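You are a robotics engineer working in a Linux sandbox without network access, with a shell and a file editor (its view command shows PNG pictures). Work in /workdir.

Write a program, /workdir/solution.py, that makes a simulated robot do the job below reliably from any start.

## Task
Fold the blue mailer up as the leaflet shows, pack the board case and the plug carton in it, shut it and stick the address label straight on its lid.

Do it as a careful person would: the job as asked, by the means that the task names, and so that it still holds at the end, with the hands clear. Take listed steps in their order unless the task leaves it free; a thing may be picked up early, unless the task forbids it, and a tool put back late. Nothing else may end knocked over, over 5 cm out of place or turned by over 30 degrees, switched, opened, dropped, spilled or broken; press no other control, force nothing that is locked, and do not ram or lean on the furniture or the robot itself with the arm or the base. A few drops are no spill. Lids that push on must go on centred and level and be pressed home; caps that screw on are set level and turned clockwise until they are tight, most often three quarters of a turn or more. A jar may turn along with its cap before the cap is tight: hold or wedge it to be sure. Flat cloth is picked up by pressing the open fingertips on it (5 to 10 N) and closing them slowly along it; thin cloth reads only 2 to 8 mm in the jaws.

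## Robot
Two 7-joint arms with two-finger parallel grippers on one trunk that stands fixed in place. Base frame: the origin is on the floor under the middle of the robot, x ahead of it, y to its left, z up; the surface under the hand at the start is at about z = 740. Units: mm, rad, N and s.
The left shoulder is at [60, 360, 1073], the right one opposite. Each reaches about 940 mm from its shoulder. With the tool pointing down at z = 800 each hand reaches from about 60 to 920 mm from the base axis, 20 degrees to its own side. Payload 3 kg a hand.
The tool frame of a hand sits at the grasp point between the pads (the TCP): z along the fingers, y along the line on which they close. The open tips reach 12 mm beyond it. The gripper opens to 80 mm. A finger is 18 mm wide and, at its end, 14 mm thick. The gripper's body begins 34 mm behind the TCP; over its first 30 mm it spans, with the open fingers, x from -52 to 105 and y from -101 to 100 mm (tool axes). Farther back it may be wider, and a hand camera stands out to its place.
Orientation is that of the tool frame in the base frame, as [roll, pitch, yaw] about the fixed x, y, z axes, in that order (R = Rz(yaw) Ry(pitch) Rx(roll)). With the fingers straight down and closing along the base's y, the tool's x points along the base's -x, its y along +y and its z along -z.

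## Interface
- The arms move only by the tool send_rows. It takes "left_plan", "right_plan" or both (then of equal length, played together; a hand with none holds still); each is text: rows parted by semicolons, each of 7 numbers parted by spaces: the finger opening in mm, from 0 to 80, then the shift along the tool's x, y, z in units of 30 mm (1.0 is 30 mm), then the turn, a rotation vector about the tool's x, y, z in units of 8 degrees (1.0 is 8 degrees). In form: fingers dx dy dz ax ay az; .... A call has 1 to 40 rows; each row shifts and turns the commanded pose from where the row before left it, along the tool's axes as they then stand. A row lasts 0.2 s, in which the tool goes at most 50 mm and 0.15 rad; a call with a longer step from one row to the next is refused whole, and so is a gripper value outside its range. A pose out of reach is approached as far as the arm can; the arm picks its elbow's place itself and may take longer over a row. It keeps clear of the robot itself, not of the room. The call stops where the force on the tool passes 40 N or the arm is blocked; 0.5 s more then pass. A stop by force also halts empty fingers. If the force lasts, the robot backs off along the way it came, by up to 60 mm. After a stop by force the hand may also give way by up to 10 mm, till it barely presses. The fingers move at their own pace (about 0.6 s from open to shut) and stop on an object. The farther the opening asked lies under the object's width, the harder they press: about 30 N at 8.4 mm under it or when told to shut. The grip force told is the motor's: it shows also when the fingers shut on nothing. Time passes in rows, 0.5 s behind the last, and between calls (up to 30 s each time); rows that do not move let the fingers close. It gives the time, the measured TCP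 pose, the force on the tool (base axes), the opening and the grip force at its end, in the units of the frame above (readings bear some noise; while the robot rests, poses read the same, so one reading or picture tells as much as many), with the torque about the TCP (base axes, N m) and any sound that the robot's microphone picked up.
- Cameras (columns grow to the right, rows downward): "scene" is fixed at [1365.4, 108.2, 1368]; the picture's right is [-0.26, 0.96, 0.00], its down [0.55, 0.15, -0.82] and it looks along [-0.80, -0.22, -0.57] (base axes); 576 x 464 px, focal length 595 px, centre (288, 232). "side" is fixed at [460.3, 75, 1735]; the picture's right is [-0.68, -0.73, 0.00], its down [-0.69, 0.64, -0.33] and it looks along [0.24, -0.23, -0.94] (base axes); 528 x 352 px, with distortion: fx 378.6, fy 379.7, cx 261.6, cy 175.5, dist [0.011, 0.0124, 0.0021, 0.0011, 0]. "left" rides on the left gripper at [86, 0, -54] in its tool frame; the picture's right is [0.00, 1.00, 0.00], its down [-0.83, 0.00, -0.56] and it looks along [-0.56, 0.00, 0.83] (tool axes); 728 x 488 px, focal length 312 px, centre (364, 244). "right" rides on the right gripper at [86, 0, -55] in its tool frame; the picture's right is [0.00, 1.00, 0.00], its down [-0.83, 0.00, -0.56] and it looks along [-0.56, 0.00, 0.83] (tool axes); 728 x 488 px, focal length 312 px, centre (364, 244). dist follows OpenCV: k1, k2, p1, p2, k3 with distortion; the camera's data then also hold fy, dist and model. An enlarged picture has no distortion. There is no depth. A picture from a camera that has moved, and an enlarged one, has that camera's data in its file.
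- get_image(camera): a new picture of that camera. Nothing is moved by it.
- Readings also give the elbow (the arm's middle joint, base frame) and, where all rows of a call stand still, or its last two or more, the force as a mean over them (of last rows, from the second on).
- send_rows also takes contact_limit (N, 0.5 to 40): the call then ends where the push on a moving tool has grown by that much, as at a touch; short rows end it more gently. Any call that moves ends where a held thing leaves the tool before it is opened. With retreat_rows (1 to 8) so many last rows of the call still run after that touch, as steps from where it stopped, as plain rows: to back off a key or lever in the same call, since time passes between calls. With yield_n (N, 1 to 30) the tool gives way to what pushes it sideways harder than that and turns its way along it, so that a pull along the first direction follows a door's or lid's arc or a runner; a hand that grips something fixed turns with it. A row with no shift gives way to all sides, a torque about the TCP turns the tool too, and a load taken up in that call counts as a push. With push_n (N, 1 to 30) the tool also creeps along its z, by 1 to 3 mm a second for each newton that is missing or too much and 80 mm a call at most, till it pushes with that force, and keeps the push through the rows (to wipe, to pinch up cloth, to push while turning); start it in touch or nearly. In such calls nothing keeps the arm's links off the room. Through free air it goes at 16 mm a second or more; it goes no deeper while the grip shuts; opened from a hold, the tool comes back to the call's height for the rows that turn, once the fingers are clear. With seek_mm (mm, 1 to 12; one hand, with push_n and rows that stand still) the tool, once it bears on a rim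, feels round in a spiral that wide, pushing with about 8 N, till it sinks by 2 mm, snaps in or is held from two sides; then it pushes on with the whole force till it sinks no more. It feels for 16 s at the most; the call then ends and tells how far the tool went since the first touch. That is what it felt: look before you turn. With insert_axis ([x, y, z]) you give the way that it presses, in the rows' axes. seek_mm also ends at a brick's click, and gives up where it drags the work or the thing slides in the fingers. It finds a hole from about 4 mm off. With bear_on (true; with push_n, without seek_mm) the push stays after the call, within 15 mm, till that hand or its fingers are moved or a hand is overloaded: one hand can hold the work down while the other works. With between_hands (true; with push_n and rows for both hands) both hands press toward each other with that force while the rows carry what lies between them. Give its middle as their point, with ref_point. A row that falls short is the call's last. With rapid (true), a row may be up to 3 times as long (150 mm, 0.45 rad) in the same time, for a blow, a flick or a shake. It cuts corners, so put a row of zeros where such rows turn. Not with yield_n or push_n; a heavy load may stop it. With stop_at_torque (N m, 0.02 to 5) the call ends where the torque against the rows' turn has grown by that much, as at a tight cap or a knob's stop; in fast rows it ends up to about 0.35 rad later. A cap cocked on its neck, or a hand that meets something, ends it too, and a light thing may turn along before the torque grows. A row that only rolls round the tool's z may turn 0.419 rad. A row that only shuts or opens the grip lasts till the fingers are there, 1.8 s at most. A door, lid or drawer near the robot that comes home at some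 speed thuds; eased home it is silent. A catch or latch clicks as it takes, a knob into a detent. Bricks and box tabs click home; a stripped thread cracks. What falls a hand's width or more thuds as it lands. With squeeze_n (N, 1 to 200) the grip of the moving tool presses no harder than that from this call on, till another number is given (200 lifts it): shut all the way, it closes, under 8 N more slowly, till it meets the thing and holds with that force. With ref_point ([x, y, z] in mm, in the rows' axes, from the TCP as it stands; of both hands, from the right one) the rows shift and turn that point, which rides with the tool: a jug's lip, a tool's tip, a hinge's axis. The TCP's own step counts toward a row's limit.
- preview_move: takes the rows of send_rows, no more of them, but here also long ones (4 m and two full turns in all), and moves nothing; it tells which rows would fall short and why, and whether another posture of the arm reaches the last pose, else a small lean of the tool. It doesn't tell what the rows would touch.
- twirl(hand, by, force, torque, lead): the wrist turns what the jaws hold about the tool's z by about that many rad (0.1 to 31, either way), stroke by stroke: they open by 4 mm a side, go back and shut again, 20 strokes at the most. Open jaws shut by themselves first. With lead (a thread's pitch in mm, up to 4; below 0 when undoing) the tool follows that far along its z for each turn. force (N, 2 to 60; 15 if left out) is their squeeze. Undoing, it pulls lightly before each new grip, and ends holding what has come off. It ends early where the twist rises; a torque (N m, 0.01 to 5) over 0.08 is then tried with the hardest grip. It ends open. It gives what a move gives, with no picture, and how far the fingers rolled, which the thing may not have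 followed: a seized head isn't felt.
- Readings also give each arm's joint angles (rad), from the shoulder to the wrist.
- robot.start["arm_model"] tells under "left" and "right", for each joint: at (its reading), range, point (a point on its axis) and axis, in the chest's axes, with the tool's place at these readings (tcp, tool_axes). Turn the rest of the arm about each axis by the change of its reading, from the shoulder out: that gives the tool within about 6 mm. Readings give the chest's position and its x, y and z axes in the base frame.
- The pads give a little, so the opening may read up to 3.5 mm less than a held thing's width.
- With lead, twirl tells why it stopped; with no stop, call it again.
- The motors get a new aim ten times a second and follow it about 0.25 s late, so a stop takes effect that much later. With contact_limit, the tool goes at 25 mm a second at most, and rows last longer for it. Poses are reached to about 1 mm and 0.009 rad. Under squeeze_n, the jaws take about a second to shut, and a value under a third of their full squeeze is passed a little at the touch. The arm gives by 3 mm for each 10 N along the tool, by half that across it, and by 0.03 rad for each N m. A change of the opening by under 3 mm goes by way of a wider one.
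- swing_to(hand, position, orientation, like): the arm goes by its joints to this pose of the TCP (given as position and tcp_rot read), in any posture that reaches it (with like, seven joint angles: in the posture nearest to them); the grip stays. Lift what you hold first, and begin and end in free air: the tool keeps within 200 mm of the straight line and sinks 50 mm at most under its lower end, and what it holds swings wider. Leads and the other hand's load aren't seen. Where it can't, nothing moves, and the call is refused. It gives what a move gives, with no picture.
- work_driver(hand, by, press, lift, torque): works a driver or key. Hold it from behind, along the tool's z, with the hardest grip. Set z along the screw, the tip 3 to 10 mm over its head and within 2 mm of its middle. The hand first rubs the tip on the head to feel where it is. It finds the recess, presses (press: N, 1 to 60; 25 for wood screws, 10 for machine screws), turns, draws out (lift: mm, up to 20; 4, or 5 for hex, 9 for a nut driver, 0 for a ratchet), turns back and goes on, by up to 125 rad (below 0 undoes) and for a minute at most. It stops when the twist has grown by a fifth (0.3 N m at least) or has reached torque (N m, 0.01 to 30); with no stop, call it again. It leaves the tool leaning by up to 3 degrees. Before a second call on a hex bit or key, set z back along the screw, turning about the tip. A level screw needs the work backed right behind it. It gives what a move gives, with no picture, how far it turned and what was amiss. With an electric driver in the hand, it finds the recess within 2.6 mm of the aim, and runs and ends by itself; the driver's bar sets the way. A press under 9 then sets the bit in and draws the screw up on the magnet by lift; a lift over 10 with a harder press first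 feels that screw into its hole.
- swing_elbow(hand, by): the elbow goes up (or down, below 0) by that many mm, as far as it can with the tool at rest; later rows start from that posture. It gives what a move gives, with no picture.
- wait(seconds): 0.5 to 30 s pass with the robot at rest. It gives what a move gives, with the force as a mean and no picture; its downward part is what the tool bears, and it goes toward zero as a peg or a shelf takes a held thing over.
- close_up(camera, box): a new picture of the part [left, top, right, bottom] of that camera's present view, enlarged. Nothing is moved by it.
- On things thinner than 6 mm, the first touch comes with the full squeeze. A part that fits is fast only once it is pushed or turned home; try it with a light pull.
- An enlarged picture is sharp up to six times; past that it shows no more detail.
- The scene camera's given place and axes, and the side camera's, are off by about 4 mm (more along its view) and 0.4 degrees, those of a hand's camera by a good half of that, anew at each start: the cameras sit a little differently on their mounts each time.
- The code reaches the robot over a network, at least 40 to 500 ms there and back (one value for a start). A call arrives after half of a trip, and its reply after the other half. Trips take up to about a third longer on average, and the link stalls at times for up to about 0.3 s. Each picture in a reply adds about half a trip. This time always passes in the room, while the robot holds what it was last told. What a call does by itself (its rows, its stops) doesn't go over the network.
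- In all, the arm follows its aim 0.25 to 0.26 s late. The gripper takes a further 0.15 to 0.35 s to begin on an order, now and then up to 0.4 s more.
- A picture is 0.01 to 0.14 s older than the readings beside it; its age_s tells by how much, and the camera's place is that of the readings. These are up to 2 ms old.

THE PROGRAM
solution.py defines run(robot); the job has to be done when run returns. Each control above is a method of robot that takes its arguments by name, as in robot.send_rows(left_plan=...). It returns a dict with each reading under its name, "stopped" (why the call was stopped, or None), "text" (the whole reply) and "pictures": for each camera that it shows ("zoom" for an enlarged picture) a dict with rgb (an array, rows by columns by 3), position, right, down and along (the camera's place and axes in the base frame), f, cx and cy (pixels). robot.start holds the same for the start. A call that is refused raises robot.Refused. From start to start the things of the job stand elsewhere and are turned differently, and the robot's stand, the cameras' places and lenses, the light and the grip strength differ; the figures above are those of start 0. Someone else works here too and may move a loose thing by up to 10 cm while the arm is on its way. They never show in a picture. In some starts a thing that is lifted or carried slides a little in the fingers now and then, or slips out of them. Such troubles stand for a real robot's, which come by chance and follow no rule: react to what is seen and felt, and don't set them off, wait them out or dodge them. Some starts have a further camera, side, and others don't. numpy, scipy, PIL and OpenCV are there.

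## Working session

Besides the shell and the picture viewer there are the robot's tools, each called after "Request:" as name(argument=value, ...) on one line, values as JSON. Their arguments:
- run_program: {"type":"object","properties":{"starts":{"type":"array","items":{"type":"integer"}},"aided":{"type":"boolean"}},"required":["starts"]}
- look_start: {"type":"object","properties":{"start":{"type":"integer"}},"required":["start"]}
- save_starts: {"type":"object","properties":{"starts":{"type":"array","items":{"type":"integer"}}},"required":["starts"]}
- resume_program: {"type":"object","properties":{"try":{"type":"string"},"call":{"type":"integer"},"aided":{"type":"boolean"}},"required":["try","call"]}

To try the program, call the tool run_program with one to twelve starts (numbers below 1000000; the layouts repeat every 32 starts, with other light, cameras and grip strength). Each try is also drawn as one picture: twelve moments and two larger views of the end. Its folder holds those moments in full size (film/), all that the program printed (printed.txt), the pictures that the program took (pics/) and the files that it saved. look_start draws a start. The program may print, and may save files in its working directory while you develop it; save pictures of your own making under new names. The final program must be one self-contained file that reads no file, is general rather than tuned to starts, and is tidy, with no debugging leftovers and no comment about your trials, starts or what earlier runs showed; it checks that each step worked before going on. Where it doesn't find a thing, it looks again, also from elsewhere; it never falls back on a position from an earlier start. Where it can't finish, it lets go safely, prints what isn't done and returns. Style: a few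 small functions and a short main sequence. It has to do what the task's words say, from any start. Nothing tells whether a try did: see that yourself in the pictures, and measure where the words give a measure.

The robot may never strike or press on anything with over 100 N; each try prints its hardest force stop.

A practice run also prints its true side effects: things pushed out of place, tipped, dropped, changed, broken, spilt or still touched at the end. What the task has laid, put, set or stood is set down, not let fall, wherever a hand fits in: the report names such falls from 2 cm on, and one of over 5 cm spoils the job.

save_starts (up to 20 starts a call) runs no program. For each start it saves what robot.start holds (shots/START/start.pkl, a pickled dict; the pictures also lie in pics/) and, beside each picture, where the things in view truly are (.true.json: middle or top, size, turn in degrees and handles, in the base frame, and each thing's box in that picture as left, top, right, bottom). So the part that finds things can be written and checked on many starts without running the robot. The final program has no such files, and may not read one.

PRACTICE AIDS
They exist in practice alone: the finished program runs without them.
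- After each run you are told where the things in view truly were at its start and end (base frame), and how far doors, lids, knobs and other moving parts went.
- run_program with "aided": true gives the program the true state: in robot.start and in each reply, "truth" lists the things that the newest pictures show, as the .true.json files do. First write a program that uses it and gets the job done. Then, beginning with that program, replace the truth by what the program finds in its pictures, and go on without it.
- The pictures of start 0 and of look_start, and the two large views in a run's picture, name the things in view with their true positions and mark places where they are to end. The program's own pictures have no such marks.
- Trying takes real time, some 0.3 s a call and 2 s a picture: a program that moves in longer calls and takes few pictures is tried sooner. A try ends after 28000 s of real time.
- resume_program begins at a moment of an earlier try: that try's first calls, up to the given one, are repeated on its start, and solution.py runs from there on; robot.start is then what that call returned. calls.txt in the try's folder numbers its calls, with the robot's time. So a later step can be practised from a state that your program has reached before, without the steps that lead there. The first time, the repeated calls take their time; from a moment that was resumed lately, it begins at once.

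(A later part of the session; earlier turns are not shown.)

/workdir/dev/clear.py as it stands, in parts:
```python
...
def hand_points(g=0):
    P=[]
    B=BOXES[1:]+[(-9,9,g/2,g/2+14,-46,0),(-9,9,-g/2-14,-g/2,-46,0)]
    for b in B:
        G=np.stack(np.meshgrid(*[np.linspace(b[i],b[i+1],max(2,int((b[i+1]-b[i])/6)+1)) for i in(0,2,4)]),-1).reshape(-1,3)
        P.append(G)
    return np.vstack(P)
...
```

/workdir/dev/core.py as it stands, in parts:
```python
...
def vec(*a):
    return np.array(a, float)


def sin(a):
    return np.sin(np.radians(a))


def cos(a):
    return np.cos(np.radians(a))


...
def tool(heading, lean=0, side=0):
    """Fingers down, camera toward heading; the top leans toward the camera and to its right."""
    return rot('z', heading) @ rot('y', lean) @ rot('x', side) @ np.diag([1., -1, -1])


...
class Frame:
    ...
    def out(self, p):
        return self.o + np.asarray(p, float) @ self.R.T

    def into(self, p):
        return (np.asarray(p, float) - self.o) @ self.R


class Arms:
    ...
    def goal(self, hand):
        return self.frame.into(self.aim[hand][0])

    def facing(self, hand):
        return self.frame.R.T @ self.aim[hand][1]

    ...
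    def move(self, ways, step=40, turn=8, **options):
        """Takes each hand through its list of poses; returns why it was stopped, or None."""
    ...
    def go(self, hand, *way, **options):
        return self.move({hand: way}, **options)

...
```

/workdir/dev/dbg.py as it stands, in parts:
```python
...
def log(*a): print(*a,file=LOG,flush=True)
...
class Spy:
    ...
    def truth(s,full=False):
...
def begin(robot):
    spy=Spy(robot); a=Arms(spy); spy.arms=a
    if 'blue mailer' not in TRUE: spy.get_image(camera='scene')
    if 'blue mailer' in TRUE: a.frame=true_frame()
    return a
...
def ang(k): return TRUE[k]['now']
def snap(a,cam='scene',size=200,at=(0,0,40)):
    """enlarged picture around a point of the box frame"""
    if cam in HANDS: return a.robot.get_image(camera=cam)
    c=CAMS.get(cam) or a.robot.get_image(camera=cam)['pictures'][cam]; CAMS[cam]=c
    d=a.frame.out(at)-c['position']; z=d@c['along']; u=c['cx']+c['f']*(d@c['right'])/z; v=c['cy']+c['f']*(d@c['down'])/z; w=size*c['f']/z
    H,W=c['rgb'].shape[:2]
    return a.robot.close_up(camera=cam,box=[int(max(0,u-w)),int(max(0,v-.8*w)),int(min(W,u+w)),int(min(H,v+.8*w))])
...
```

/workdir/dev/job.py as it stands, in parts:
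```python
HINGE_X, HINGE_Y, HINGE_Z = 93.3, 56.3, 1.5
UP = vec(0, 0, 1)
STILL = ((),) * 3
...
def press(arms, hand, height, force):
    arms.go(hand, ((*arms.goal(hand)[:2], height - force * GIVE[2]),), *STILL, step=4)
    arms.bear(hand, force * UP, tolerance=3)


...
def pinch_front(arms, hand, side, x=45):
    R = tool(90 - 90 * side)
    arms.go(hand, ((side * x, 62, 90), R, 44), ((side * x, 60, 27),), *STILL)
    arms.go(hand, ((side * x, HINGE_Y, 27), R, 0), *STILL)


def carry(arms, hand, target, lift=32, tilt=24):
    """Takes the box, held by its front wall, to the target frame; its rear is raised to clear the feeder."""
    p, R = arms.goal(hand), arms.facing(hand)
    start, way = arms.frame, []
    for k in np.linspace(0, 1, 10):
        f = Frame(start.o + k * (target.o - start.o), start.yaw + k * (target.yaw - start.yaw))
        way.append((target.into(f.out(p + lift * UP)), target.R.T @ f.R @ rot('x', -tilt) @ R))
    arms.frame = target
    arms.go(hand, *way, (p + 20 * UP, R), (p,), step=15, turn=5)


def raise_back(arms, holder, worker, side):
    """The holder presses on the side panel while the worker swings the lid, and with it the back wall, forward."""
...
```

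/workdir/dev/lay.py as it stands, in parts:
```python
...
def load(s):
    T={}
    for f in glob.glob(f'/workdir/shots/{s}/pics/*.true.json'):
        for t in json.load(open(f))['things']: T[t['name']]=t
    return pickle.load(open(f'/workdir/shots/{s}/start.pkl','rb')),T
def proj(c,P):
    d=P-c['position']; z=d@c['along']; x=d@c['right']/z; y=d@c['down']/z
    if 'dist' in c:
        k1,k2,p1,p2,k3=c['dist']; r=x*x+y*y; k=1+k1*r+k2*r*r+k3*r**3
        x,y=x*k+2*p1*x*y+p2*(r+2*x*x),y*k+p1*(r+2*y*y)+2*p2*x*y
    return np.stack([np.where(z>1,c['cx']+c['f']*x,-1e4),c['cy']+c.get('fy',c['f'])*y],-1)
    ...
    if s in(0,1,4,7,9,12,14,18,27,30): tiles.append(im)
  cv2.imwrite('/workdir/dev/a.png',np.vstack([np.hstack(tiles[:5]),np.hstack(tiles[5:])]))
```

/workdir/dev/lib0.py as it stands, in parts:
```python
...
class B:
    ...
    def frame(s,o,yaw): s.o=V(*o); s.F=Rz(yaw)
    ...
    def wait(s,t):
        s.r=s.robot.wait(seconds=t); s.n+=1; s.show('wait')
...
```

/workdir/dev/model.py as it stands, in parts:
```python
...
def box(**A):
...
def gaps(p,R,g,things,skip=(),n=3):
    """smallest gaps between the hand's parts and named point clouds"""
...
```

```bash
cd /workdir && python3 - <<'E'
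s=open('dev/job.py').read()
i=s.index('def carry(')
s=s[:i]+'''def raise_back(arms, holder, worker):
    """The holder presses on a side panel while the worker swings the lid, and with it the back wall, forward."""
    def behind(a):
        lean = np.interp(a, (40, 90), (0, 42))
        R = tool(-90, lean)
        r = np.interp(a, (90, 125), (219, 80))
        touch = vec(-20, -HINGE_Y - r * cos(a), HINGE_Z + r * sin(a))
        return touch + 10 * R[:, 0] + np.interp(a, (40, 90), (24, 0)) * R[:, 2] + np.interp(a, (50, 90), (0, 25)) * (r > 218) * -UP, R
    arms.move({holder: [((-196, 40, 150), tool(190, -3, 19), 0), ((-196, 18, 16),), *STILL],
               worker: [((-20, -262, 200), tool(-90), 0), ((-20, -266, 76),)]})
    press(arms, holder, 8, 18)
    arms.go(worker, *[behind(a) for a in np.linspace(28, 90, 12)], step=20)
    arms.go(worker, *[behind(a) for a in np.linspace(92, 125, 8)], step=20)
    for a in (135, 142, 148, 152):
        arms.go(worker, behind(a), (), ())
    arms.go(worker, *[behind(a) for a in np.linspace(145, 110, 6)], ((-20, -140, 150),), ((-20, -200, 270), tool(-90)), step=25)
    arms.go(holder, ((-196, 24, 60),), ((-170, 70, 120), tool(180)))


def slide(arms, hand, target):
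    """Slides the box, held by its front wall, to the target frame."""
    p, R = arms.goal(hand), arms.facing(hand)
    start, way = arms.frame, []
    for k in np.linspace(0, 1, 10):
        f = Frame(start.o + k * (target.o - start.o), start.yaw + k * (target.yaw - start.yaw))
        way.append((target.into(f.out(p)), target.R.T @ f.R @ R))
    arms.frame = target
    arms.go(hand, *way, *STILL, step=15, turn=5)
'''
s=s.replace('''        r = np.interp(a, (90, 125), (219, 80))
        touch = vec(-20, -HINGE_Y - r * cos(a), HINGE_Z + r * sin(a))
        return touch + 10 * R[:, 0] + np.interp(a, (40, 90), (24, 0)) * R[:, 2] + np.interp(a, (50, 90), (0, 25)) * (r > 218) * -UP, R
''','''        r = np.interp(a, (40, 90, 125), (219, 194, 80))
        touch = vec(-20, -HINGE_Y - r * cos(a), HINGE_Z + r * sin(a))
        return touch + 10 * R[:, 0] + np.interp(a, (40, 90), (26, 0)) * R[:, 2], R
''')
open('dev/job.py','w').write(s)
E
cat > dev/e3.py <<'E'
def run(robot):
    a=begin(robot); a.frame=Frame((619.5,-43,740),8.6)
    raise_back(a,'left','right')
    log(a.robot.truth(True))
    snap(a,size=300)
    pinch_front(a,'left',-1)
    slide(a,'left',Frame(a.frame.out((-30,30,0)),-90))
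    a.go('left',(None,None,44),(),(),((-45,60,100),))
    snap(a,size=300)
    log(a.robot.truth(True))
E
./mk e3
```

```text
(no output)
```

Request:
resume_program(try="021_start0", call=46, aided=true)

```text
start 0: the program ran to its end; ended at 143 s after 21 calls; force stops 0; side effects: none; picture: runs/023_start0/film.png
truly, at the start (base frame, mm): blue mailer middle [619.0, -42.0, 741.0], turned -171.0 degrees; board case middle [910.0, -261.0, 748.0], turned 99.0 degrees; blue mailer inside top [619.0, -46.0, 743.0], turned -171.0 degrees; plug carton middle [837.0, -142.0, 748.0], turned -177.0 degrees; address label middle [420.0, -212.0, 815.0], turned -172.0 degrees; label feeder middle [425.0, -253.0, 777.0], turned -172.0 degrees; blue mailer right lid wing middle [542.0, -227.0, 741.0], turned to 0.0 degrees (shut 90.0, open 0.0); blue mailer right back ear middle [518.0, -143.0, 741.0], turned to 0.0 degrees (shut 90.0, open 0.0); blue mailer lid middle [644.0, -211.0, 741.0], turned to -0.0 degrees (shut 90.0, open 0.0); blue mailer tuck flap middle [656.0, -291.0, 741.0], turned to -0.0 degrees (shut 90.0, open 0.0); leaflet middle [695.0, -433.0, 873.0], turned 180.0 degrees; blue mailer right wall top middle [465.0, -66.0, 741.0], turned to 0.0 degrees (shut 90.0, open 0.0); blue mailer right inner wall middle [433.0, -71.0, 741.0], turned to 0.0 degrees (shut 90.0, open 0.0); blue mailer back wall middle [632.0, -128.0, 741.0], turned to -0.0 degrees (shut 90.0, open 0.0); blue mailer right outer wall middle [497.0, -61.0, 741.0], turned to -0.0 degrees (shut 90.0, open 0.0); blue mailer front wall middle [606.0, 42.0, 741.0], turned to 0.0 degrees (shut 90.0, open 0.0)
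truly, at the end (base frame, mm): blue mailer middle [586.0, -14.0, 741.0], turned 90.0 degrees; board case middle [910.0, -261.0, 748.0], turned 99.0 degrees; blue mailer inside top [582.0, -14.0, 743.0], turned 90.0 degrees; plug carton middle [837.0, -155.0, 748.0], turned -158.0 degrees; address label middle [420.0, -212.0, 815.0], turned -172.0 degrees; blue mailer front wall middle [649.0, -14.0, 770.0], turned to 76.7 degrees (shut 90.0, open 0.0); blue mailer right front ear middle [653.0, 100.0, 768.0], turned to -11.0 degrees (shut 90.0, open 0.0); blue mailer right outer wall middle [585.0, 109.0, 742.0], turned to 0.4 degrees (shut 90.0, open 0.0); blue mailer back wall middle [521.0, -15.0, 770.0], turned to 73.3 degrees (shut 90.0, open 0.0); blue mailer lid middle [497.0, -15.0, 851.0], turned to 0.4 degrees (shut 90.0, open 0.0); blue mailer right lid wing middle [496.0, 89.0, 852.0], turned to 0.1 degrees (shut 90.0, open 0.0); blue mailer right wall top middle [585.0, 142.0, 742.0], turned to -0.1 degrees (shut 90.0, open 0.0); blue mailer right back ear middle [516.0, 100.0, 767.0], turned to -11.2 degrees (shut 90.0, open 0.0); blue mailer left front ear middle [654.0, -128.0, 768.0], turned to -11.0 degrees (shut 90.0, open 0.0); blue mailer right inner wall middle [585.0, 174.0, 742.0], turned to 0.3 degrees (shut 90.0, open 0.0); blue mailer tuck flap middle [474.0, -15.0, 928.0], turned to 0.7 degrees (shut 90.0, open 0.0)
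truly, parts that move: blue mailer right lid wing turns from 90 (shut) to 0 (open) degrees: 0 at the start, 0 to 0.1 on the way, 0.1 at the end; blue mailer right back ear turns from 90 (shut) to 0 (open) degrees: 0 at the start, -27.5 to 0.1 on the way, -11.2 at the end; blue mailer lid turns from 90 (shut) to 0 (open) degrees: -0 at the start, -0 to 7.9 on the way, 0.4 at the end; blue mailer tuck flap turns from 90 (shut) to 0 (open) degrees: -0 at the start, -0 to 1 on the way, 0.7 at the end; blue mailer right wall top turns from 90 (shut) to 0 (open) degrees: 0 at the start, -0.4 to 0 on the way, -0.1 at the end; blue mailer right inner wall turns from 90 (shut) to 0 (open) degrees: 0 at the start, 0 to 0.5 on the way, 0.3 at the end; blue mailer back wall turns from 90 (shut) to 0 (open) degrees: -0 at the start, -0 to 149.2 on the way, 73.3 at the end; blue mailer right outer wall turns from 90 (shut) to 0 (open) degrees: -0 at the start, -0.6 to 2 on the way, 0.4 at the end
```

```bash
cd /workdir && ./lg; ls runs | tail -1; ls runs/$(ls runs | tail -1) runs/$(ls runs | tail -1)/pics
```

```text
#1 raise_back t101 L[-194.6 19.3 17.7] g0 f[0.5 -0.1 0.7] R[-19. -268.9 74.7] g0 f[0.4 0.1 0.6] B=30 F=77 L[420,-212,815]/8/0 M[620,-42,742]/8/0 C[910,-261,748]/-81/0 efl=-11 efr=-11 C[837,-142,748]/3
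#2 press<raise_back t104 L[-195. 18.7 6.6] g0 f[-2.8 1.8 8.1] M[621,-42,742]/8/0  
#3 bear<press t105 L[-195. 18.7 6.2] g0 f[0.9 3.2 11.6]   
#4 bear<press t106 L[-194.9 18.6 5.8] g0 f[-2.2 1.9 14.7]   
#5 bear<press t108 L[-194.9 18.6 5.9] g0 f[0.7 -0.6 15. ]   
#6 bear<press t109 L[-194.9 18.6 5.6] g0 f[-0.2 0.3 16.1]   
#7 raise_back t114 fl[-1 0 16] R[-19.9 -64.8 187.4] g0 f[-0.6 -0.9 0.1] B=84 L=8  
#8 raise_back t116 fl[-1 0 17] R[-19.4 -18.7 59.2] g0 f[-0.1 -0.8 0.5] B=125 L=4  
#9 raise_back t118 fl[0 0 17] R[-20.2 -8.5 50.8] g0 f[0.2 -0.8 2.2] B=134  
#10 raise_back t119 fl[0 0 16] R[-20.1 -4.1 46.1] g0 f[-3.9 -3.6 10.7] B=140 L=2 M[621,-42,741]/8/0 ebr=-6  
#11 raise_back t120 fl[-1 1 16] R[-20.1 -0.5 41.8] g0 f[-4.4 -6.7 17.4] B=145 ebr=-17  
#12 raise_back t122 fl[1 0 16] R[-19.9 1.6 38.3] g0 f[-9.5 -9.7 19.7] B=149 ebr=-28  
#13 raise_back t126 fl[0 -1 16] R[-19.6 -201.4 267.8] g0 f[-0.6 -0.1 -1.1] B=81 M[621,-42,742]/8/0 ebr=-11  
#14 raise_back t128 L[-166.9 71.4 120.6] g0 f[-0.2 0.5 0. ] M[620,-41,742]/8/0  
B=81 F=76 L=1 T=1 ebr=-11 efl=-11 efr=-11
#15 snap get_image scene 
#16 snap close_up scene 
#17 pinch_front t132 L[-41.3 59.5 26.3] g44 f[1. 0.5 -0.4]   
#18 pinch_front t134 L[-41.2 55.2 27.7] g3 f[-1.8 1.6 6.8] B=77 F=90 M[621,-44,741]/9/0  
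#19 slide t141 L[-46. 56.9 27.7] g3 f[-0. -1.6 2.2] B=73 M[586,-15,741]/-89/0 C[837,-155,748]/22/0  
#20 t143 L[-46.9 62.8 97.6] g44 f[-0.4 -0.4 -0.1] F=77 M[586,-14,741]/-90/0  
#21 snap close_up scene 
B=73 F=77 T=1 ebr=-11 efl=-11 efr=-11
023_start0
runs/023_start0:
calls.txt
film
film.png
log.txt
pics
printed.txt
solution.py

runs/023_start0/pics:
082_scene.json
082_scene.png
083_zoom.json
083_zoom.png
089_zoom.json
089_zoom.png
```

View /workdir/runs/023_start0/film.png

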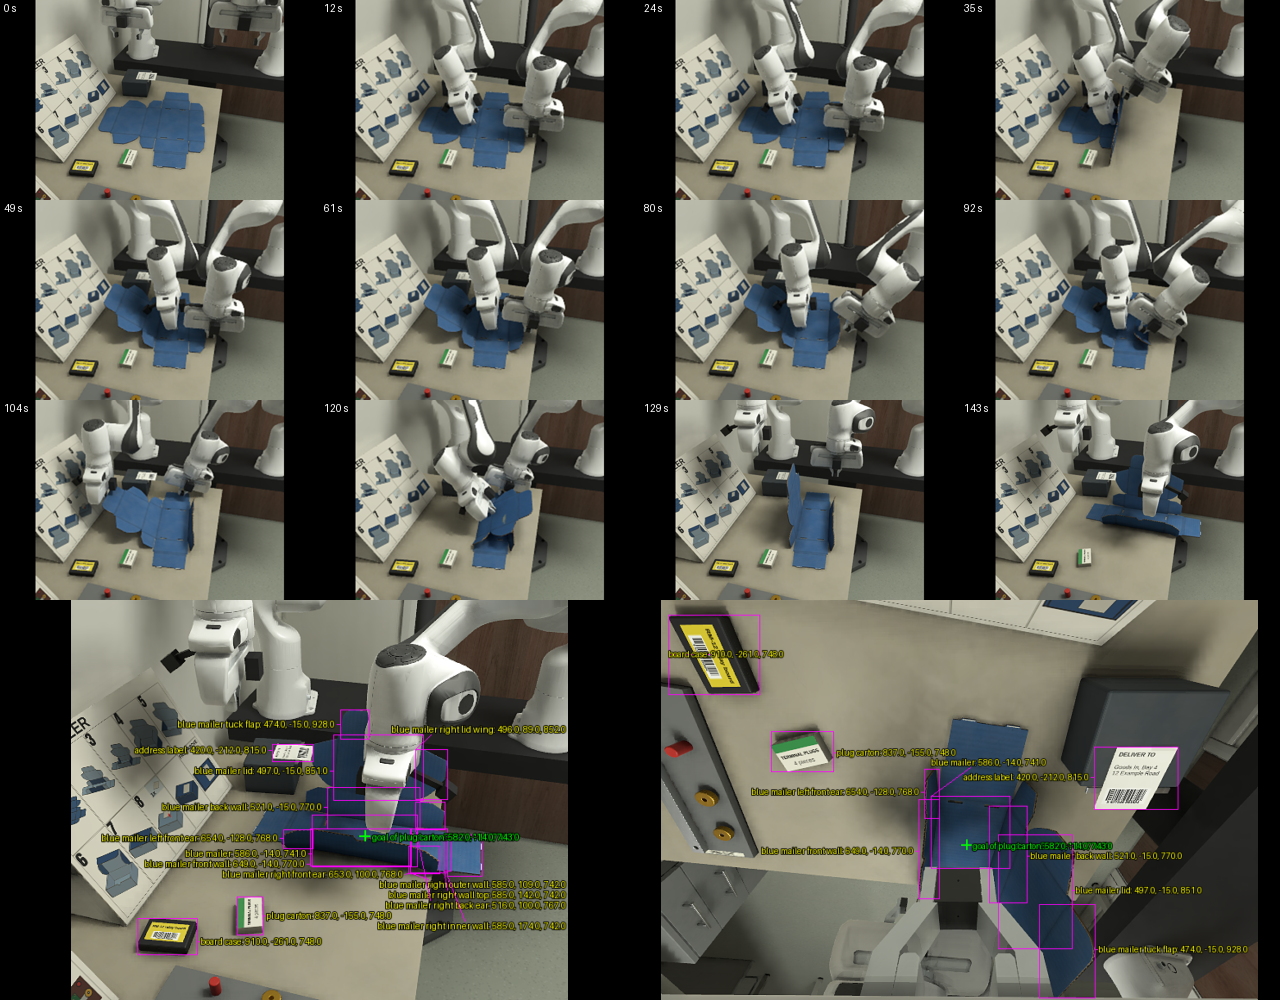

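```bash
cd /workdir
cat > dev/e3.py <<'E'
def run(robot):
    a=begin(robot); a.frame=Frame((620.5,-41.5,740),8.6)
    for i in range(3): a.robot.wait(seconds=5); log(ang('B'),ang('F'))
    R=tool(180)
    a.go('left',((-45,62,120),R,44),*STILL); log(ang('B'))
    a.go('left',((-45,62,70),R,44),*STILL); log(ang('B'))
    a.go('left',((-45,60,27),R,44),*STILL); log(ang('B'))
    a.go('left',((-45,56.3,27),R,0),*STILL); log(ang('B'))
    a.robot.wait(seconds=5); log(ang('B'),ang('F'))
    snap(a,size=200,at=(0,0,100))
E
./mk e3; tail -22 runs/023_start0/calls.txt | cut -c1-80 | head -16
```

```text
46 97.8 s send_rows
47 101.3 s send_rows
48 103.5 s send_rows
49 104.8 s send_rows
50 106.2 s send_rows
51 107.5 s send_rows
52 108.8 s send_rows
53 113.6 s send_rows
54 116.3 s send_rows
55 117.7 s send_rows
56 119.0 s send_rows
57 120.3 s send_rows
58 121.7 s send_rows
59 126.4 s send_rows
60 128.4 s send_rows
61 128.6 s get_image
```

Request:
resume_program(try="023_start0", call=60, aided=true)

```text
start 0: the program ran to its end; ended at 160 s after 10 calls; force stops 0; side effects: ship box front is still touched; picture: runs/024_start0/film.png
truly, at the start (base frame, mm): blue mailer middle [619.0, -42.0, 741.0], turned -171.0 degrees; board case middle [910.0, -261.0, 748.0], turned 99.0 degrees; blue mailer inside top [619.0, -46.0, 743.0], turned -171.0 degrees; plug carton middle [837.0, -142.0, 748.0], turned -177.0 degrees; address label middle [420.0, -212.0, 815.0], turned -172.0 degrees; label feeder middle [425.0, -253.0, 777.0], turned -172.0 degrees; blue mailer right lid wing middle [542.0, -227.0, 741.0], turned to 0.0 degrees (shut 90.0, open 0.0); blue mailer right back ear middle [518.0, -143.0, 741.0], turned to 0.0 degrees (shut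 90.0, open 0.0); blue mailer lid middle [644.0, -211.0, 741.0], turned to -0.0 degrees (shut 90.0, open 0.0); blue mailer tuck flap middle [656.0, -291.0, 741.0], turned to -0.0 degrees (shut 90.0, open 0.0); leaflet middle [695.0, -433.0, 873.0], turned 180.0 degrees; blue mailer right wall top middle [465.0, -66.0, 741.0], turned to 0.0 degrees (shut 90.0, open 0.0); blue mailer right inner wall middle [433.0, -71.0, 741.0], turned to 0.0 degrees (shut 90.0, open 0.0); blue mailer back wall middle [632.0, -128.0, 741.0], turned to -0.0 degrees (shut 90.0, open 0.0); blue mailer right outer wall middle [497.0, -61.0, 741.0], turned to -0.0 degrees (shut 90.0, open 0.0); blue mailer front wall middle [606.0, 42.0, 741.0], turned to 0.0 degrees (shut 90.0, open 0.0)
truly, at the end (base frame, mm): blue mailer middle [621.0, -45.0, 741.0], turned -171.0 degrees; board case middle [910.0, -261.0, 748.0], turned 99.0 degrees; blue mailer inside top [621.0, -49.0, 743.0], turned -171.0 degrees; plug carton middle [837.0, -142.0, 748.0], turned -177.0 degrees; address label middle [420.0, -212.0, 815.0], turned -172.0 degrees; blue mailer front wall middle [612.0, 11.0, 771.0], turned to 89.8 degrees (shut 90.0, open 0.0); blue mailer right front ear middle [498.0, -2.0, 770.0], turned to -11.0 degrees (shut 90.0, open 0.0); blue mailer right outer wall middle [499.0, -64.0, 742.0], turned to 0.1 degrees (shut 90.0, open 0.0); blue mailer back wall middle [630.0, -109.0, 770.0], turned to 75.2 degrees (shut 90.0, open 0.0); blue mailer right wall top middle [467.0, -69.0, 742.0], turned to 0.1 degrees (shut 90.0, open 0.0); blue mailer tuck flap middle [637.0, -149.0, 930.0], turned to 0.8 degrees (shut 90.0, open 0.0); blue mailer right back ear middle [518.0, -130.0, 768.0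], turned to -10.7 degrees (shut 90.0, open 0.0); blue mailer right inner wall middle [435.0, -74.0, 742.0], turned to 0.2 degrees (shut 90.0, open 0.0); blue mailer left front ear middle [724.0, 33.0, 770.0], turned to -11.0 degrees (shut 90.0, open 0.0); blue mailer lid middle [634.0, -129.0, 852.0], turned to 0.6 degrees (shut 90.0, open 0.0); blue mailer right lid wing middle [531.0, -145.0, 853.0], turned to 0.1 degrees (shut 90.0, open 0.0)
truly, parts that move: blue mailer right lid wing turns from 90 (shut) to 0 (open) degrees: 0 at the start, 0 to 0.1 on the way, 0.1 at the end; blue mailer right back ear turns from 90 (shut) to 0 (open) degrees: 0 at the start, -26.7 to 0.1 on the way, -10.7 at the end; blue mailer lid turns from 90 (shut) to 0 (open) degrees: -0 at the start, -0 to 7.9 on the way, 0.6 at the end; blue mailer tuck flap turns from 90 (shut) to 0 (open) degrees: -0 at the start, -0 to 1.1 on the way, 0.8 at the end; blue mailer right wall top turns from 90 (shut) to 0 (open) degrees: 0 at the start, -0.4 to 0.1 on the way, 0.1 at the end; blue mailer right inner wall turns from 90 (shut) to 0 (open) degrees: 0 at the start, 0 to 0.5 on the way, 0.2 at the end; blue mailer back wall turns from 90 (shut) to 0 (open) degrees: -0 at the start, -0 to 148.9 on the way, 75.2 at the end; blue mailer right outer wall turns from 90 (shut) to 0 (open) degrees: -0 at the start, -0.7 to 0.3 on the way, 0.1 at the end
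```

```bash
cd /workdir && ./lg
```

```text
#1  wait  B=81 F=76 L[420,-212,815]/8/0 M[620,-41,742]/8/0 C[910,-261,748]/-81/0 ebr=-11 efr=-11 C[837,-142,748]/3/0
80.6 76.5
#2  wait  
80.6 76.5
#3  wait  
80.6 76.5
#4 t148 L[-43.4 58.7 118.6] g44 f[0.3 -0.1 0.1] efl=-11  
80.6
#5 t149 L[-43.5 58.1 68.7] g44 f[-0.1 0. 0.2]   
80.6
#6 t151 L[-45.6 57. 25.4] g44 f[0.4 0.4 0. ]   
80.6
#7 t153 L[-45.6 53. 25.6] g3 f[-0.3 0.1 0.7] B=77 F=90 M[621,-45,742]/9/0  
77.1
#8  wait  B=75
75.4 89.8
#9 snap get_image scene 
#10 snap close_up scene M[621,-45,741]/9/0
```

```bash
cd /workdir && cat > /tmp/c.py <<'E'
import sys; sys.path.insert(0,'/workdir/dev')
from model import *
from scipy.optimize import minimize
def earframe(B,phi):
    up=vec(0,-cos(B),sin(B)); fw=vec(0,sin(B),cos(B)); ex=vec(1,0,0)
    return vec(90,-56.3,1.5),up,cos(phi)*ex+sin(phi)*fw,-sin(phi)*ex+cos(phi)*fw
def place(x,phi,B,g,f):
    h,l,sd,r,z=x; R=tool(h,l,sd); o,up,d,n=earframe(B,phi)
    H=hand_points(g)@R.T
    p=o+z*up+r*d-f*(g/2+7*(g>0))*R[:,1]
    Q=p+H-o; u,v,w=Q@up,Q@d,Q@n
    m=(u<56)&(v>0)&(v<53)&(np.abs(w)<30)
    return p-n*(w[m].max()+1.5 if m.any() else 0),R
hold={'hold':vec(-60,56,27)+hand_points(3)[::4]@tool(180).T}
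def ev(x,phi,g,f,show=False):
    B0=np.interp(phi,(0,30,90,150),(73,85,76,68)); p,R=place(x,phi,B0,g,f)
    th=dict(hold)
    for k in('wl','L','T','B','F','efl','Ol','Il'): th[k]=np.vstack([BX[phi,b][k][::3] for b in(-5,5)])
    o=gaps(p,R,g,th)
    if show: print(phi,np.round(x),np.round(p),o)
    return min(o[0][0],22)
BX={(phi,b):box(F=90,efl=-11,B=np.interp(phi,(0,30,90,150),(73,85,76,68))+b) for phi in(-10,20,50,80,110,130,150) for b in(-5,5)}
rng=np.random.default_rng(0)
for g,f in((80,1),(80,-1),(0,1)):
  print('g',g,f)
  for phi in(-10,20,50,80,110,130,150):
    res=[]
    for h in range(-30,151,30):
      for l in(-30,0,25,40):
        for sd in(-30,0,30):
            x=(h,l,sd,38,32); res.append((ev(x,phi,g,f),h,l,sd))
    res.sort(reverse=True); print(phi,res[:9])
E
time python3 /tmp/c.py
```

```text
g 80 1
-10 [(6, 0, 25, 0), (5, 90, -30, 30), (4, -30, 25, 0), (2, 120, -30, 30), (2, -30, 40, 0), (1, 0, 40, 0), (1, -30, 40, 30), (0, 0, 40, 30), (-1, 30, 40, 30)]
20 [(11, 30, 25, 0), (10, 30, 40, 30), (10, 0, 25, 0), (9, 0, 40, 0), (9, -30, 40, 0), (7, 60, 40, 30), (7, 0, 40, 30), (4, 60, 40, 0), (4, -30, 40, 30)]
50 [(16, 60, 40, 30), (14, 30, 40, 30), (12, 0, 40, 30), (9, 60, 25, 30), (8, 30, 25, 30), (6, 60, 25, 0), (2, 90, 25, 30), (2, 0, 25, 30), (0, 30, 25, 0)]
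80 [(22, 60, 25, 30), (15, 90, 25, 30), (12, 30, 40, 30), (9, 60, 40, 30), (8, 90, 40, 30), (7, 120, 25, 30), (6, 30, 25, 30), (1, 90, 25, 0), (0, 60, 40, 0)]
110 [(18, 60, 25, 30), (4, 60, 0, 30), (3, 120, 25, 30), (1, 30, 40, 30), (-1, 90, 0, 30), (-2, 90, 25, 30), (-2, 60, 40, 30), (-3, 90, 40, 30), (-4, 120, 0, 30)]
130 [(8, 60, 25, 30), (0, 90, 0, 30), (-3, 120, 25, 30), (-3, 30, 25, 0), (-4, 120, 0, 30), (-4, 60, 0, 30), (-5, 30, 0, 0), (-5, 0, 0, 0), (-5, -30, 0, 0)]
150 [(0, 60, 25, 30), (-1, 30, 25, 0), (-3, 90, 0, 30), (-4, 30, 40, 0), (-5, 120, 0, 30), (-8, 120, 25, 30), (-9, 0, 0, 0), (-10, 90, 40, 30), (-10, -30, 0, 0)]
g 80 -1
-10 [(9, 150, -30, 0), (7, 120, -30, 0), (6, 120, -30, -30), (6, 0, 25, 0), (4, 90, -30, 0), (2, -30, 40, 0), (2, -30, 25, 0), (1, 0, 40, 0), (-1, 150, -30, -30)]
20 [(10, 30, 40, -30), (10, 30, 25, 0), (9, 30, 40, 0), (8, 0, 40, 0), (7, 60, 40, 0), (7, 0, 40, -30), (6, 60, 40, -30), (5, 150, -30, 0), (4, -30, 40, 0)]
50 [(17, 90, 25, 0), (15, 60, 40, -30), (11, 90, 40, 0), (11, 60, 25, 0), (10, 60, 40, 0), (10, 30, 40, -30), (9, 30, 40, 0), (2, 0, 40, -30), (1, 90, 0, 0)]
80 [(17, 60, 25, -30), (15, 90, 25, 0), (15, 90, 25, -30), (14, 60, 40, 0), (12, 0, 40, -30), (10, 90, 0, 0), (9, 120, 40, 0), (8, 120, 25, 0), (6, 60, 40, -30)]
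110 [(17, 60, 40, 0), (17, 60, 25, -30), (13, 120, 40, 0), (12, 120, 25, 0), (10, 90, 25, 0), (4, 120, 0, 0), (3, 30, 25, -30), (2, 90, 0, -30), (2, 60, 40, -30)]
130 [(17, 60, 40, 0), (12, 60, 25, -30), (7, 120, 25, 0), (7, 90, 25, 0), (3, 120, 0, 0), (3, 90, 0, -30), (2, 120, 40, 0), (2, 60, 25, 0), (1, 30, 40, -30)]
150 [(11, 60, 40, 0), (4, 60, 25, -30), (2, 120, 25, 0), (1, 120, 0, 0), (1, 90, 25, 0), (-2, 90, 0, -30), (-2, 60, 25, 0), (-4, 60, 0, -30), (-5, 120, 25, 30)]
g 0 1
-10 [(7, 90, -30, 30), (7, 0, 25, 30), (6, 120, -30, 30), (5, 120, -30, 0), (3, 150, -30, 30), (3, 90, -30, 0), (1, 30, 25, 30), (-2, -30, 25, 30), (-5, 150, -30, 0)]
20 [(12, 150, -30, 30), (9, 60, 25, 30), (7, -30, 25, -30), (3, 30, 25, 30), (1, 120, -30, 30), (1, 90, 25, 30), (1, 0, 25, -30), (0, 150, -30, 0), (-1, 0, 25, 30)]
50 [(9, 60, 40, 0), (7, 90, 25, 30), (7, 0, 40, 0), (6, 0, 25, 0), (5, 30, 40, 0), (4, 60, 25, 30), (1, 60, 40, 30), (1, -30, 40, -30), (0, 90, 40, 30)]
80 [(14, 60, 25, 0), (12, 30, 25, 0), (9, 30, 40, 0), (6, 90, 25, 30), (5, 90, 25, 0), (4, 60, 40, 30), (4, 60, 40, 0), (3, -30, -30, -30), (2, 120, 40, 30)]
110 [(12, 60, 25, 0), (9, 120, 0, 30), (8, 90, 25, 0), (7, 60, 40, 30), (6, 30, 40, 0), (5, 120, 40, 30), (5, 120, 25, 30), (5, 60, 25, 30), (2, 30, 40, 30)]
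130 [(11, 120, 0, 30), (7, 60, 40, 30), (5, 60, 25, 0), (4, 90, 25, 0), (3, 60, 25, 30), (1, 90, 0, 0), (0, 120, 40, 30), (0, 120, 25, 30), (0, 60, 0, 0)]
150 [(8, 120, 0, 30), (6, 60, 40, 30), (1, 90, 25, 0), (1, 60, 25, 30), (-3, 90, 0, 0), (-4, 90, 40, 0), (-5, 60, 25, 0), (-7, 120, 25, 30), (-7, 90, 0, 30)]
real	0m40.462s
user	0m39.107s
sys	0m1.058s
```

```bash
cd /workdir && cat > /tmp/c.py <<'E'
import sys; sys.path.insert(0,'/workdir/dev')
from model import *
tiles=[]
for s in range(32):
    d,T=load(s); m=T['blue mailer']
    f=lambda n:(np.round(T[n]['centre'][:2]).astype(int).tolist()+[round((T[n]['yaw']+360)%360-180)]) if n in T else None
    print(s,'M',f('blue mailer'),'lf',f('leaflet'),'lab',f('address label'),'B',f('board case')[:2],'P',f('plug carton')[:2])
    X,Y=np.meshgrid(np.arange(150,1100,4.),np.arange(700,-500,-4.))
    c=d['pictures']['scene']
    u=proj(c,np.stack([X,Y,740+0*X],-1)).astype('f4')
    im=cv2.remap(c['rgb'][...,::-1].copy(),u[...,0],u[...,1],cv2.INTER_LINEAR)
    cv2.putText(im,str(s),(5,20),0,.7,(0,0,255),2)
    if s in(0,1,2,3,4,9,12,14,16,18,24,26,27,30,31,21,15,20): tiles.append(im)
cv2.imwrite('/workdir/dev/a.png',np.vstack([np.hstack(tiles[i:i+6]) for i in(0,6,12)]))
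E
python3 /tmp/c.py
```

```text
0 M [619, -42, 9] lf [695, -433, 0] lab [420, -212, 8] B [910, -261] P [837, -142]
1 M [559, 6, -7] lf [676, -426, 0] lab [366, -193, -7] B [825, -239] P [716, -242]
2 M [586, -33, 19] lf [645, -433, 0] lab [352, -188, 10] B [844, -247] P [849, 68]
3 M [593, -6, -15] lf [652, -432, 0] lab [378, -203, -5] B [833, -216] P [847, 15]
4 M [629, -22, -20] lf [645, -433, 0] lab [353, -140, -1] B [793, -232] P [810, 75]
5 M [609, -22, 19] lf [645, -433, 0] lab [366, -217, -1] B [838, -265] P [837, -89]
6 M [631, -26, -22] lf [645, -433, 0] lab [349, -183, 3] B [790, -224] P [843, 35]
7 M [585, -74, -4] lf [657, -485, 0] lab [365, -246, 4] B [813, -234] P [843, 14]
8 M [619, 4, 2] lf [645, -433, 0] lab [362, -171, 14] B [810, -221] P [832, -107]
9 M [618, -139, -7] lf [645, -533, 0] lab [351, -299, -2] B [827, -258] P [856, -47]
10 M [639, -13, -6] lf [697, -431, 1] lab [398, -223, 2] B [830, -219] P [906, -125]
11 M [575, -16, 12] lf [645, -433, 0] lab [365, -208, 14] B [774, -243] P [791, -90]
12 M [587, 36, -3] lf [645, -433, 0] lab [360, -204, 1] B [830, -250] P [799, -114]
13 M [622, 23, -14] lf [675, -425, 1] lab [359, -194, 8] B [819, -235] P [829, 75]
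14 M [583, 178, 39] lf None lab [550, -103, 35] B [877, 153] P [848, 287]
15 M [616, 3, 25] lf [645, -433, 0] lab [381, -174, -18] B [841, -167] P [862, -57]
16 M [568, -140, 4] lf [637, -525, 1] lab [358, -240, -3] B [834, -288] P [832, -41]
17 M [594, -97, -7] lf [628, -479, 1] lab [349, -205, 4] B [840, -248] P [802, 9]
18 M [504, 377, 50] lf [830, 147, 46] lab [428, 140, 43] B [768, 508] P [643, 632]
19 M [605, 19, -11] lf [645, -433, 0] lab [371, -195, 10] B [850, -150] P [836, 79]
20 M [628, -55, -16] lf [658, -434, 0] lab [389, -162, -22] B [831, -194] P [820, 49]
21 M [644, 22, 1] lf None lab [410, -192, 3] B [871, -254] P [886, -96]
22 M [602, 15, 19] lf [645, -433, 0] lab [360, -209, 6] B [851, -154] P [844, -37]
23 M [572, 20, 12] lf [662, -431, 0] lab [358, -206, 9] B [789, -197] P [836, -56]
24 M [588, -95, 16] lf [643, -482, -1] lab [408, -242, 16] B [852, -256] P [838, -125]
25 M [596, -106, 15] lf [645, -533, 0] lab [357, -246, 4] B [814, -328] P [861, -68]
26 M [540, -54, 10] lf [645, -433, 0] lab [356, -197, 5] B [828, -178] P [820, 62]
27 M [508, 351, 62] lf None lab [490, 87, 68] B [835, 338] P [660, 599]
28 M [598, -28, -8] lf [680, -428, 1] lab [369, -134, 4] B [779, -198] P [812, 53]
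29 M [591, 3, -12] lf [710, -433, 0] lab [358, -173, -6] B [805, -154] P [789, 67]
30 M [576, -63, -109] lf [645, -433, 0] lab [401, -195, -17] B [801, -239] P [841, -60]
31 M [639, -99, 17] lf [691, -531, -1] lab [413, -243, 2] B [847, -323] P [909, -191]
```

View /workdir/dev/a.png

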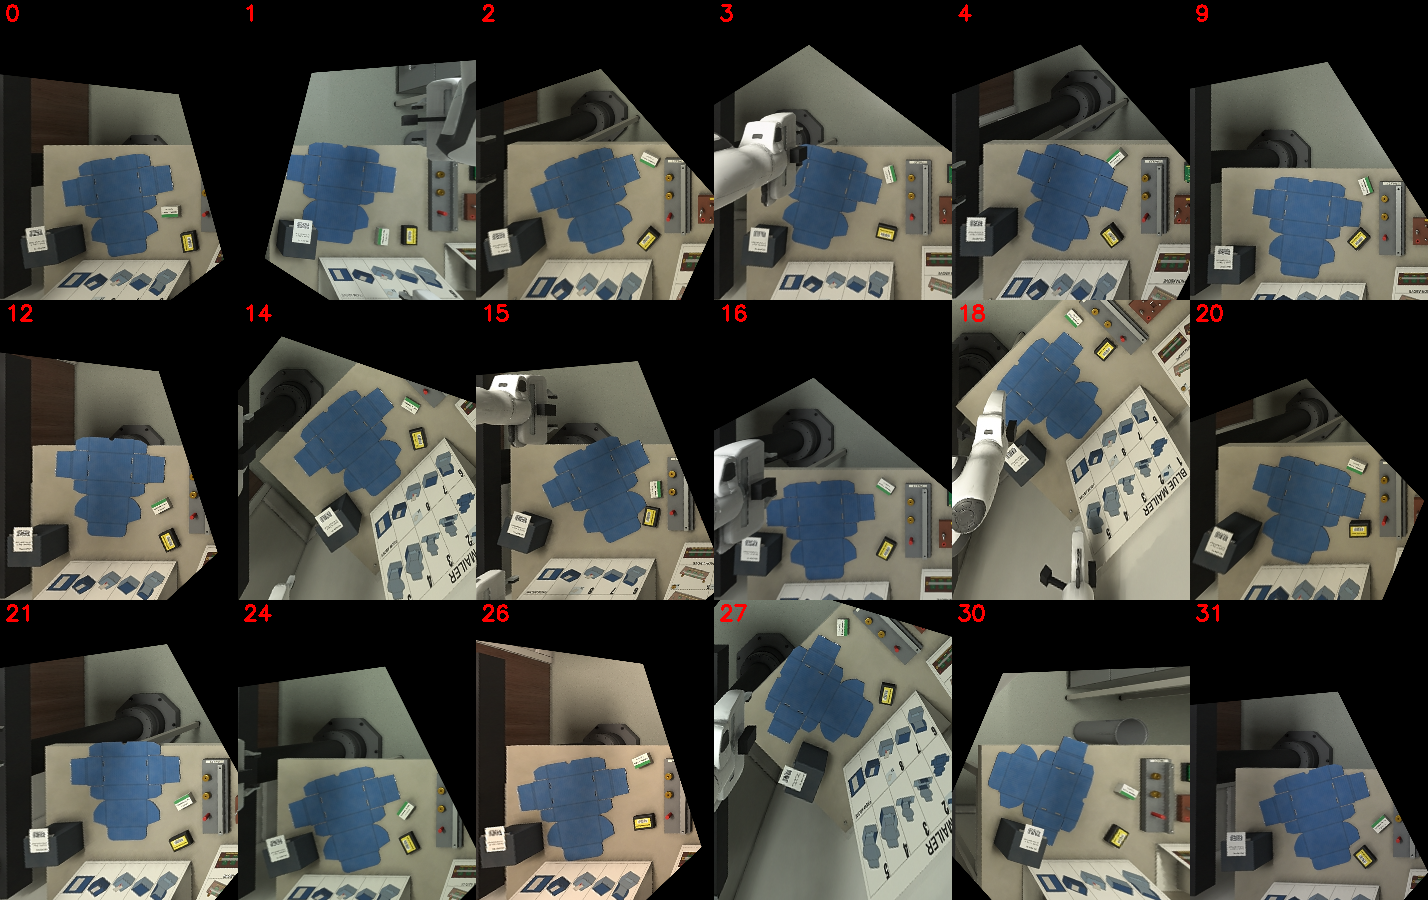

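```bash
cd /workdir
cat > /tmp/c.py <<'E'
import sys; sys.path.insert(0,'/workdir/dev')
from model import *
from scipy.optimize import differential_evolution as de
def earframe(B,phi):
    up=vec(0,-cos(B),sin(B)); fw=vec(0,sin(B),cos(B)); ex=vec(1,0,0)
    return vec(90,-56.3,1.5),up,cos(phi)*ex+sin(phi)*fw,-sin(phi)*ex+cos(phi)*fw
import functools
HP=functools.lru_cache(None)(hand_points)
Bf=lambda phi:np.interp(phi,(0,30,90,150),(74,84,76,70))
def place(x,phi,f):
    h,l,sd,r,z,g=x; g=int(g); R=tool(h,l,sd); o,up,d,n=earframe(Bf(phi),phi)
    H=HP(g)@R.T
    p=o+z*up+r*d-f*(g/2+7)*R[:,1]
    Q=p+H-o; u,v,w=Q@up,Q@d,Q@n
    m=(u<56-np.maximum(0,v-26)*.55)&(v>0)&(v<50)&(np.abs(w)<45)
    if not m.any(): return p,R,g,0,0,H
    k=np.argmax(w[m])
    return p-n*(w[m][k]+1.5),R,g,v[m][k],u[m][k],H
hold=vec(-60,56,27)+hand_points(3)[::9]@tool(180).T
PH=(-10,20,50,80,110,130,150)
TH={phi:{'hold':hold,**{k:np.vstack([box(F=90,efl=-11,B=Bf(phi)+b)[k][::5] for b in(-4,4)]) for k in('wl','L','B','F','efl')}} for phi in PH}
TA={phi:{'a':np.vstack(list(TH[phi].values()))} for phi in PH}
def cost(X,f,show=False):
    X=np.reshape(X,(3,6)); c=[]
    for phi in PH:
        x=[np.interp(phi,(-10,70,150),X[:,i]) for i in range(6)]
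        p,R,g,v,u,H=place(x,phi,f); W=p+H
        o=gaps(p,R,g,TH[phi] if show else TA[phi])
        low=W[(W[:,2]<90)&(W[:,0]>110)]; rear=low[:,1].min()+145 if len(low) else 99
        c.append(min(o[0][0],rear,(v-22)*1.5,W[:,2].min(),(50-u)*1.5))
        if show: print(phi,np.round(x),np.round(p),o,'rear',round(rear-145),'r,u',round(v),round(u))
    return -min(c)-.3*np.mean(np.minimum(c,20))
f=int(sys.argv[1])
b=[(-20,50),(10,45),(-10,35),(28,44),(22,42),(0,80), (10,100),(10,45),(-10,35),(28,44),(22,42),(0,80), (30,130),(0,45),(-10,35),(28,44),(22,42),(0,80)]
r=de(cost,b,args=(f,),maxiter=45,popsize=5,seed=1,polish=False,recombination=.9); print(r.fun); cost(r.x,f,True); print(np.round(r.x).reshape(3,6))
E
export OMP_NUM_THREADS=1; (time python3 /tmp/c.py 1 > /tmp/o1) 2>&1 | grep real & python3 /tmp/c.py -1 > /tmp/o2; wait; cat /tmp/o1 /tmp/o2
```

```text
real	4m26.293s
-14.344385406812894
-10 [18. 37.  1. 40. 40. 80.] [114. -41.  35.] [(12, 'palm', 'efl'), (14, 'palm', 'wl'), (18, 'body', 'table')] rear -135 r,u 47 37
20 [31. 34.  7. 39. 36. 71.] [112. -20.  43.] [(20, 'palm', 'wl'), (21, 'knuck-', 'efl'), (22, 'block', 'wl')] rear -110 r,u 50 36
50 [43. 32. 13. 39. 33. 62.] [101.  -8.  45.] [(21, 'knuck-', 'F'), (22, 'knuck-', 'efl'), (23, 'fing-', 'F')] rear -90 r,u 33 39
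80 [58. 28. 18. 38. 31. 51.] [84. -8. 49.] [(20, 'cam', 'efl'), (28, 'palm', 'wl'), (30, 'fing+', 'B')] rear -75 r,u 36 38
110 [75. 22. 21. 39. 33. 35.] [ 65. -18.  52.] [(13, 'cam', 'efl'), (24, 'palm', 'hold'), (25, 'block', 'wl')] rear -60 r,u 38 40
130 [87. 19. 23. 39. 33. 25.] [ 55. -28.  52.] [(15, 'cam', 'efl'), (15, 'palm', 'hold'), (17, 'cam', 'F')] rear -51 r,u 40 41
150 [98. 15. 25. 40. 34. 15.] [ 47. -42.  49.] [(10, 'block', 'wl'), (10, 'block', 'L'), (12, 'cam', 'F')] rear -44 r,u 41 42
[[18. 37.  1. 40. 40. 80.]
 [52. 30. 17. 38. 31. 56.]
 [98. 15. 25. 40. 34. 15.]]
-4.243980292832321
-10 [ 50.  37. -10.  44.  41.  45.] [ 153. -114.   37.] [(1, 'palm', 'wl'), (3, 'block', 'wl'), (10, 'knuck-', 'wl')] rear -144 r,u 44 44
20 [56. 38. -2. 43. 39. 54.] [164. -79.  41.] [(17, 'block', 'wl'), (21, 'body', 'table'), (23, 'palm', 'wl')] rear -117 r,u 48 37
50 [62. 39.  7. 43. 37. 64.] [157. -56.  39.] [(16, 'body', 'table'), (20, 'block', 'wl'), (29, 'palm', 'efl')] rear -98 r,u 48 31
80 [71. 35. 11. 41. 36. 67.] [142. -43.  39.] [(21, 'body', 'table'), (22, 'block', 'wl'), (31, 'palm', 'F')] rear -77 r,u 37 43
110 [85. 23.  7. 38. 35. 58.] [122. -33.  42.] [(12, 'cam', 'efl'), (19, 'block', 'wl'), (29, 'fing-', 'B')] rear -47 r,u 35 41
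130 [94. 15.  4. 36. 35. 52.] [108. -32.  43.] [(15, 'block', 'wl'), (20, 'cam', 'efl'), (22, 'cam', 'F')] rear -39 r,u 35 40
150 [103.   7.   2.  34.  34.  46.] [ 95. -35.  42.] [(4, 'block', 'wl'), (13, 'block', 'L'), (14, 'palm', 'L')] rear -43 r,u 34 39
[[ 50.  37. -10.  44.  41.  45.]
 [ 67.  39.  12.  42.  36.  70.]
 [103.   7.   2.  34.  34.  46.]]
```

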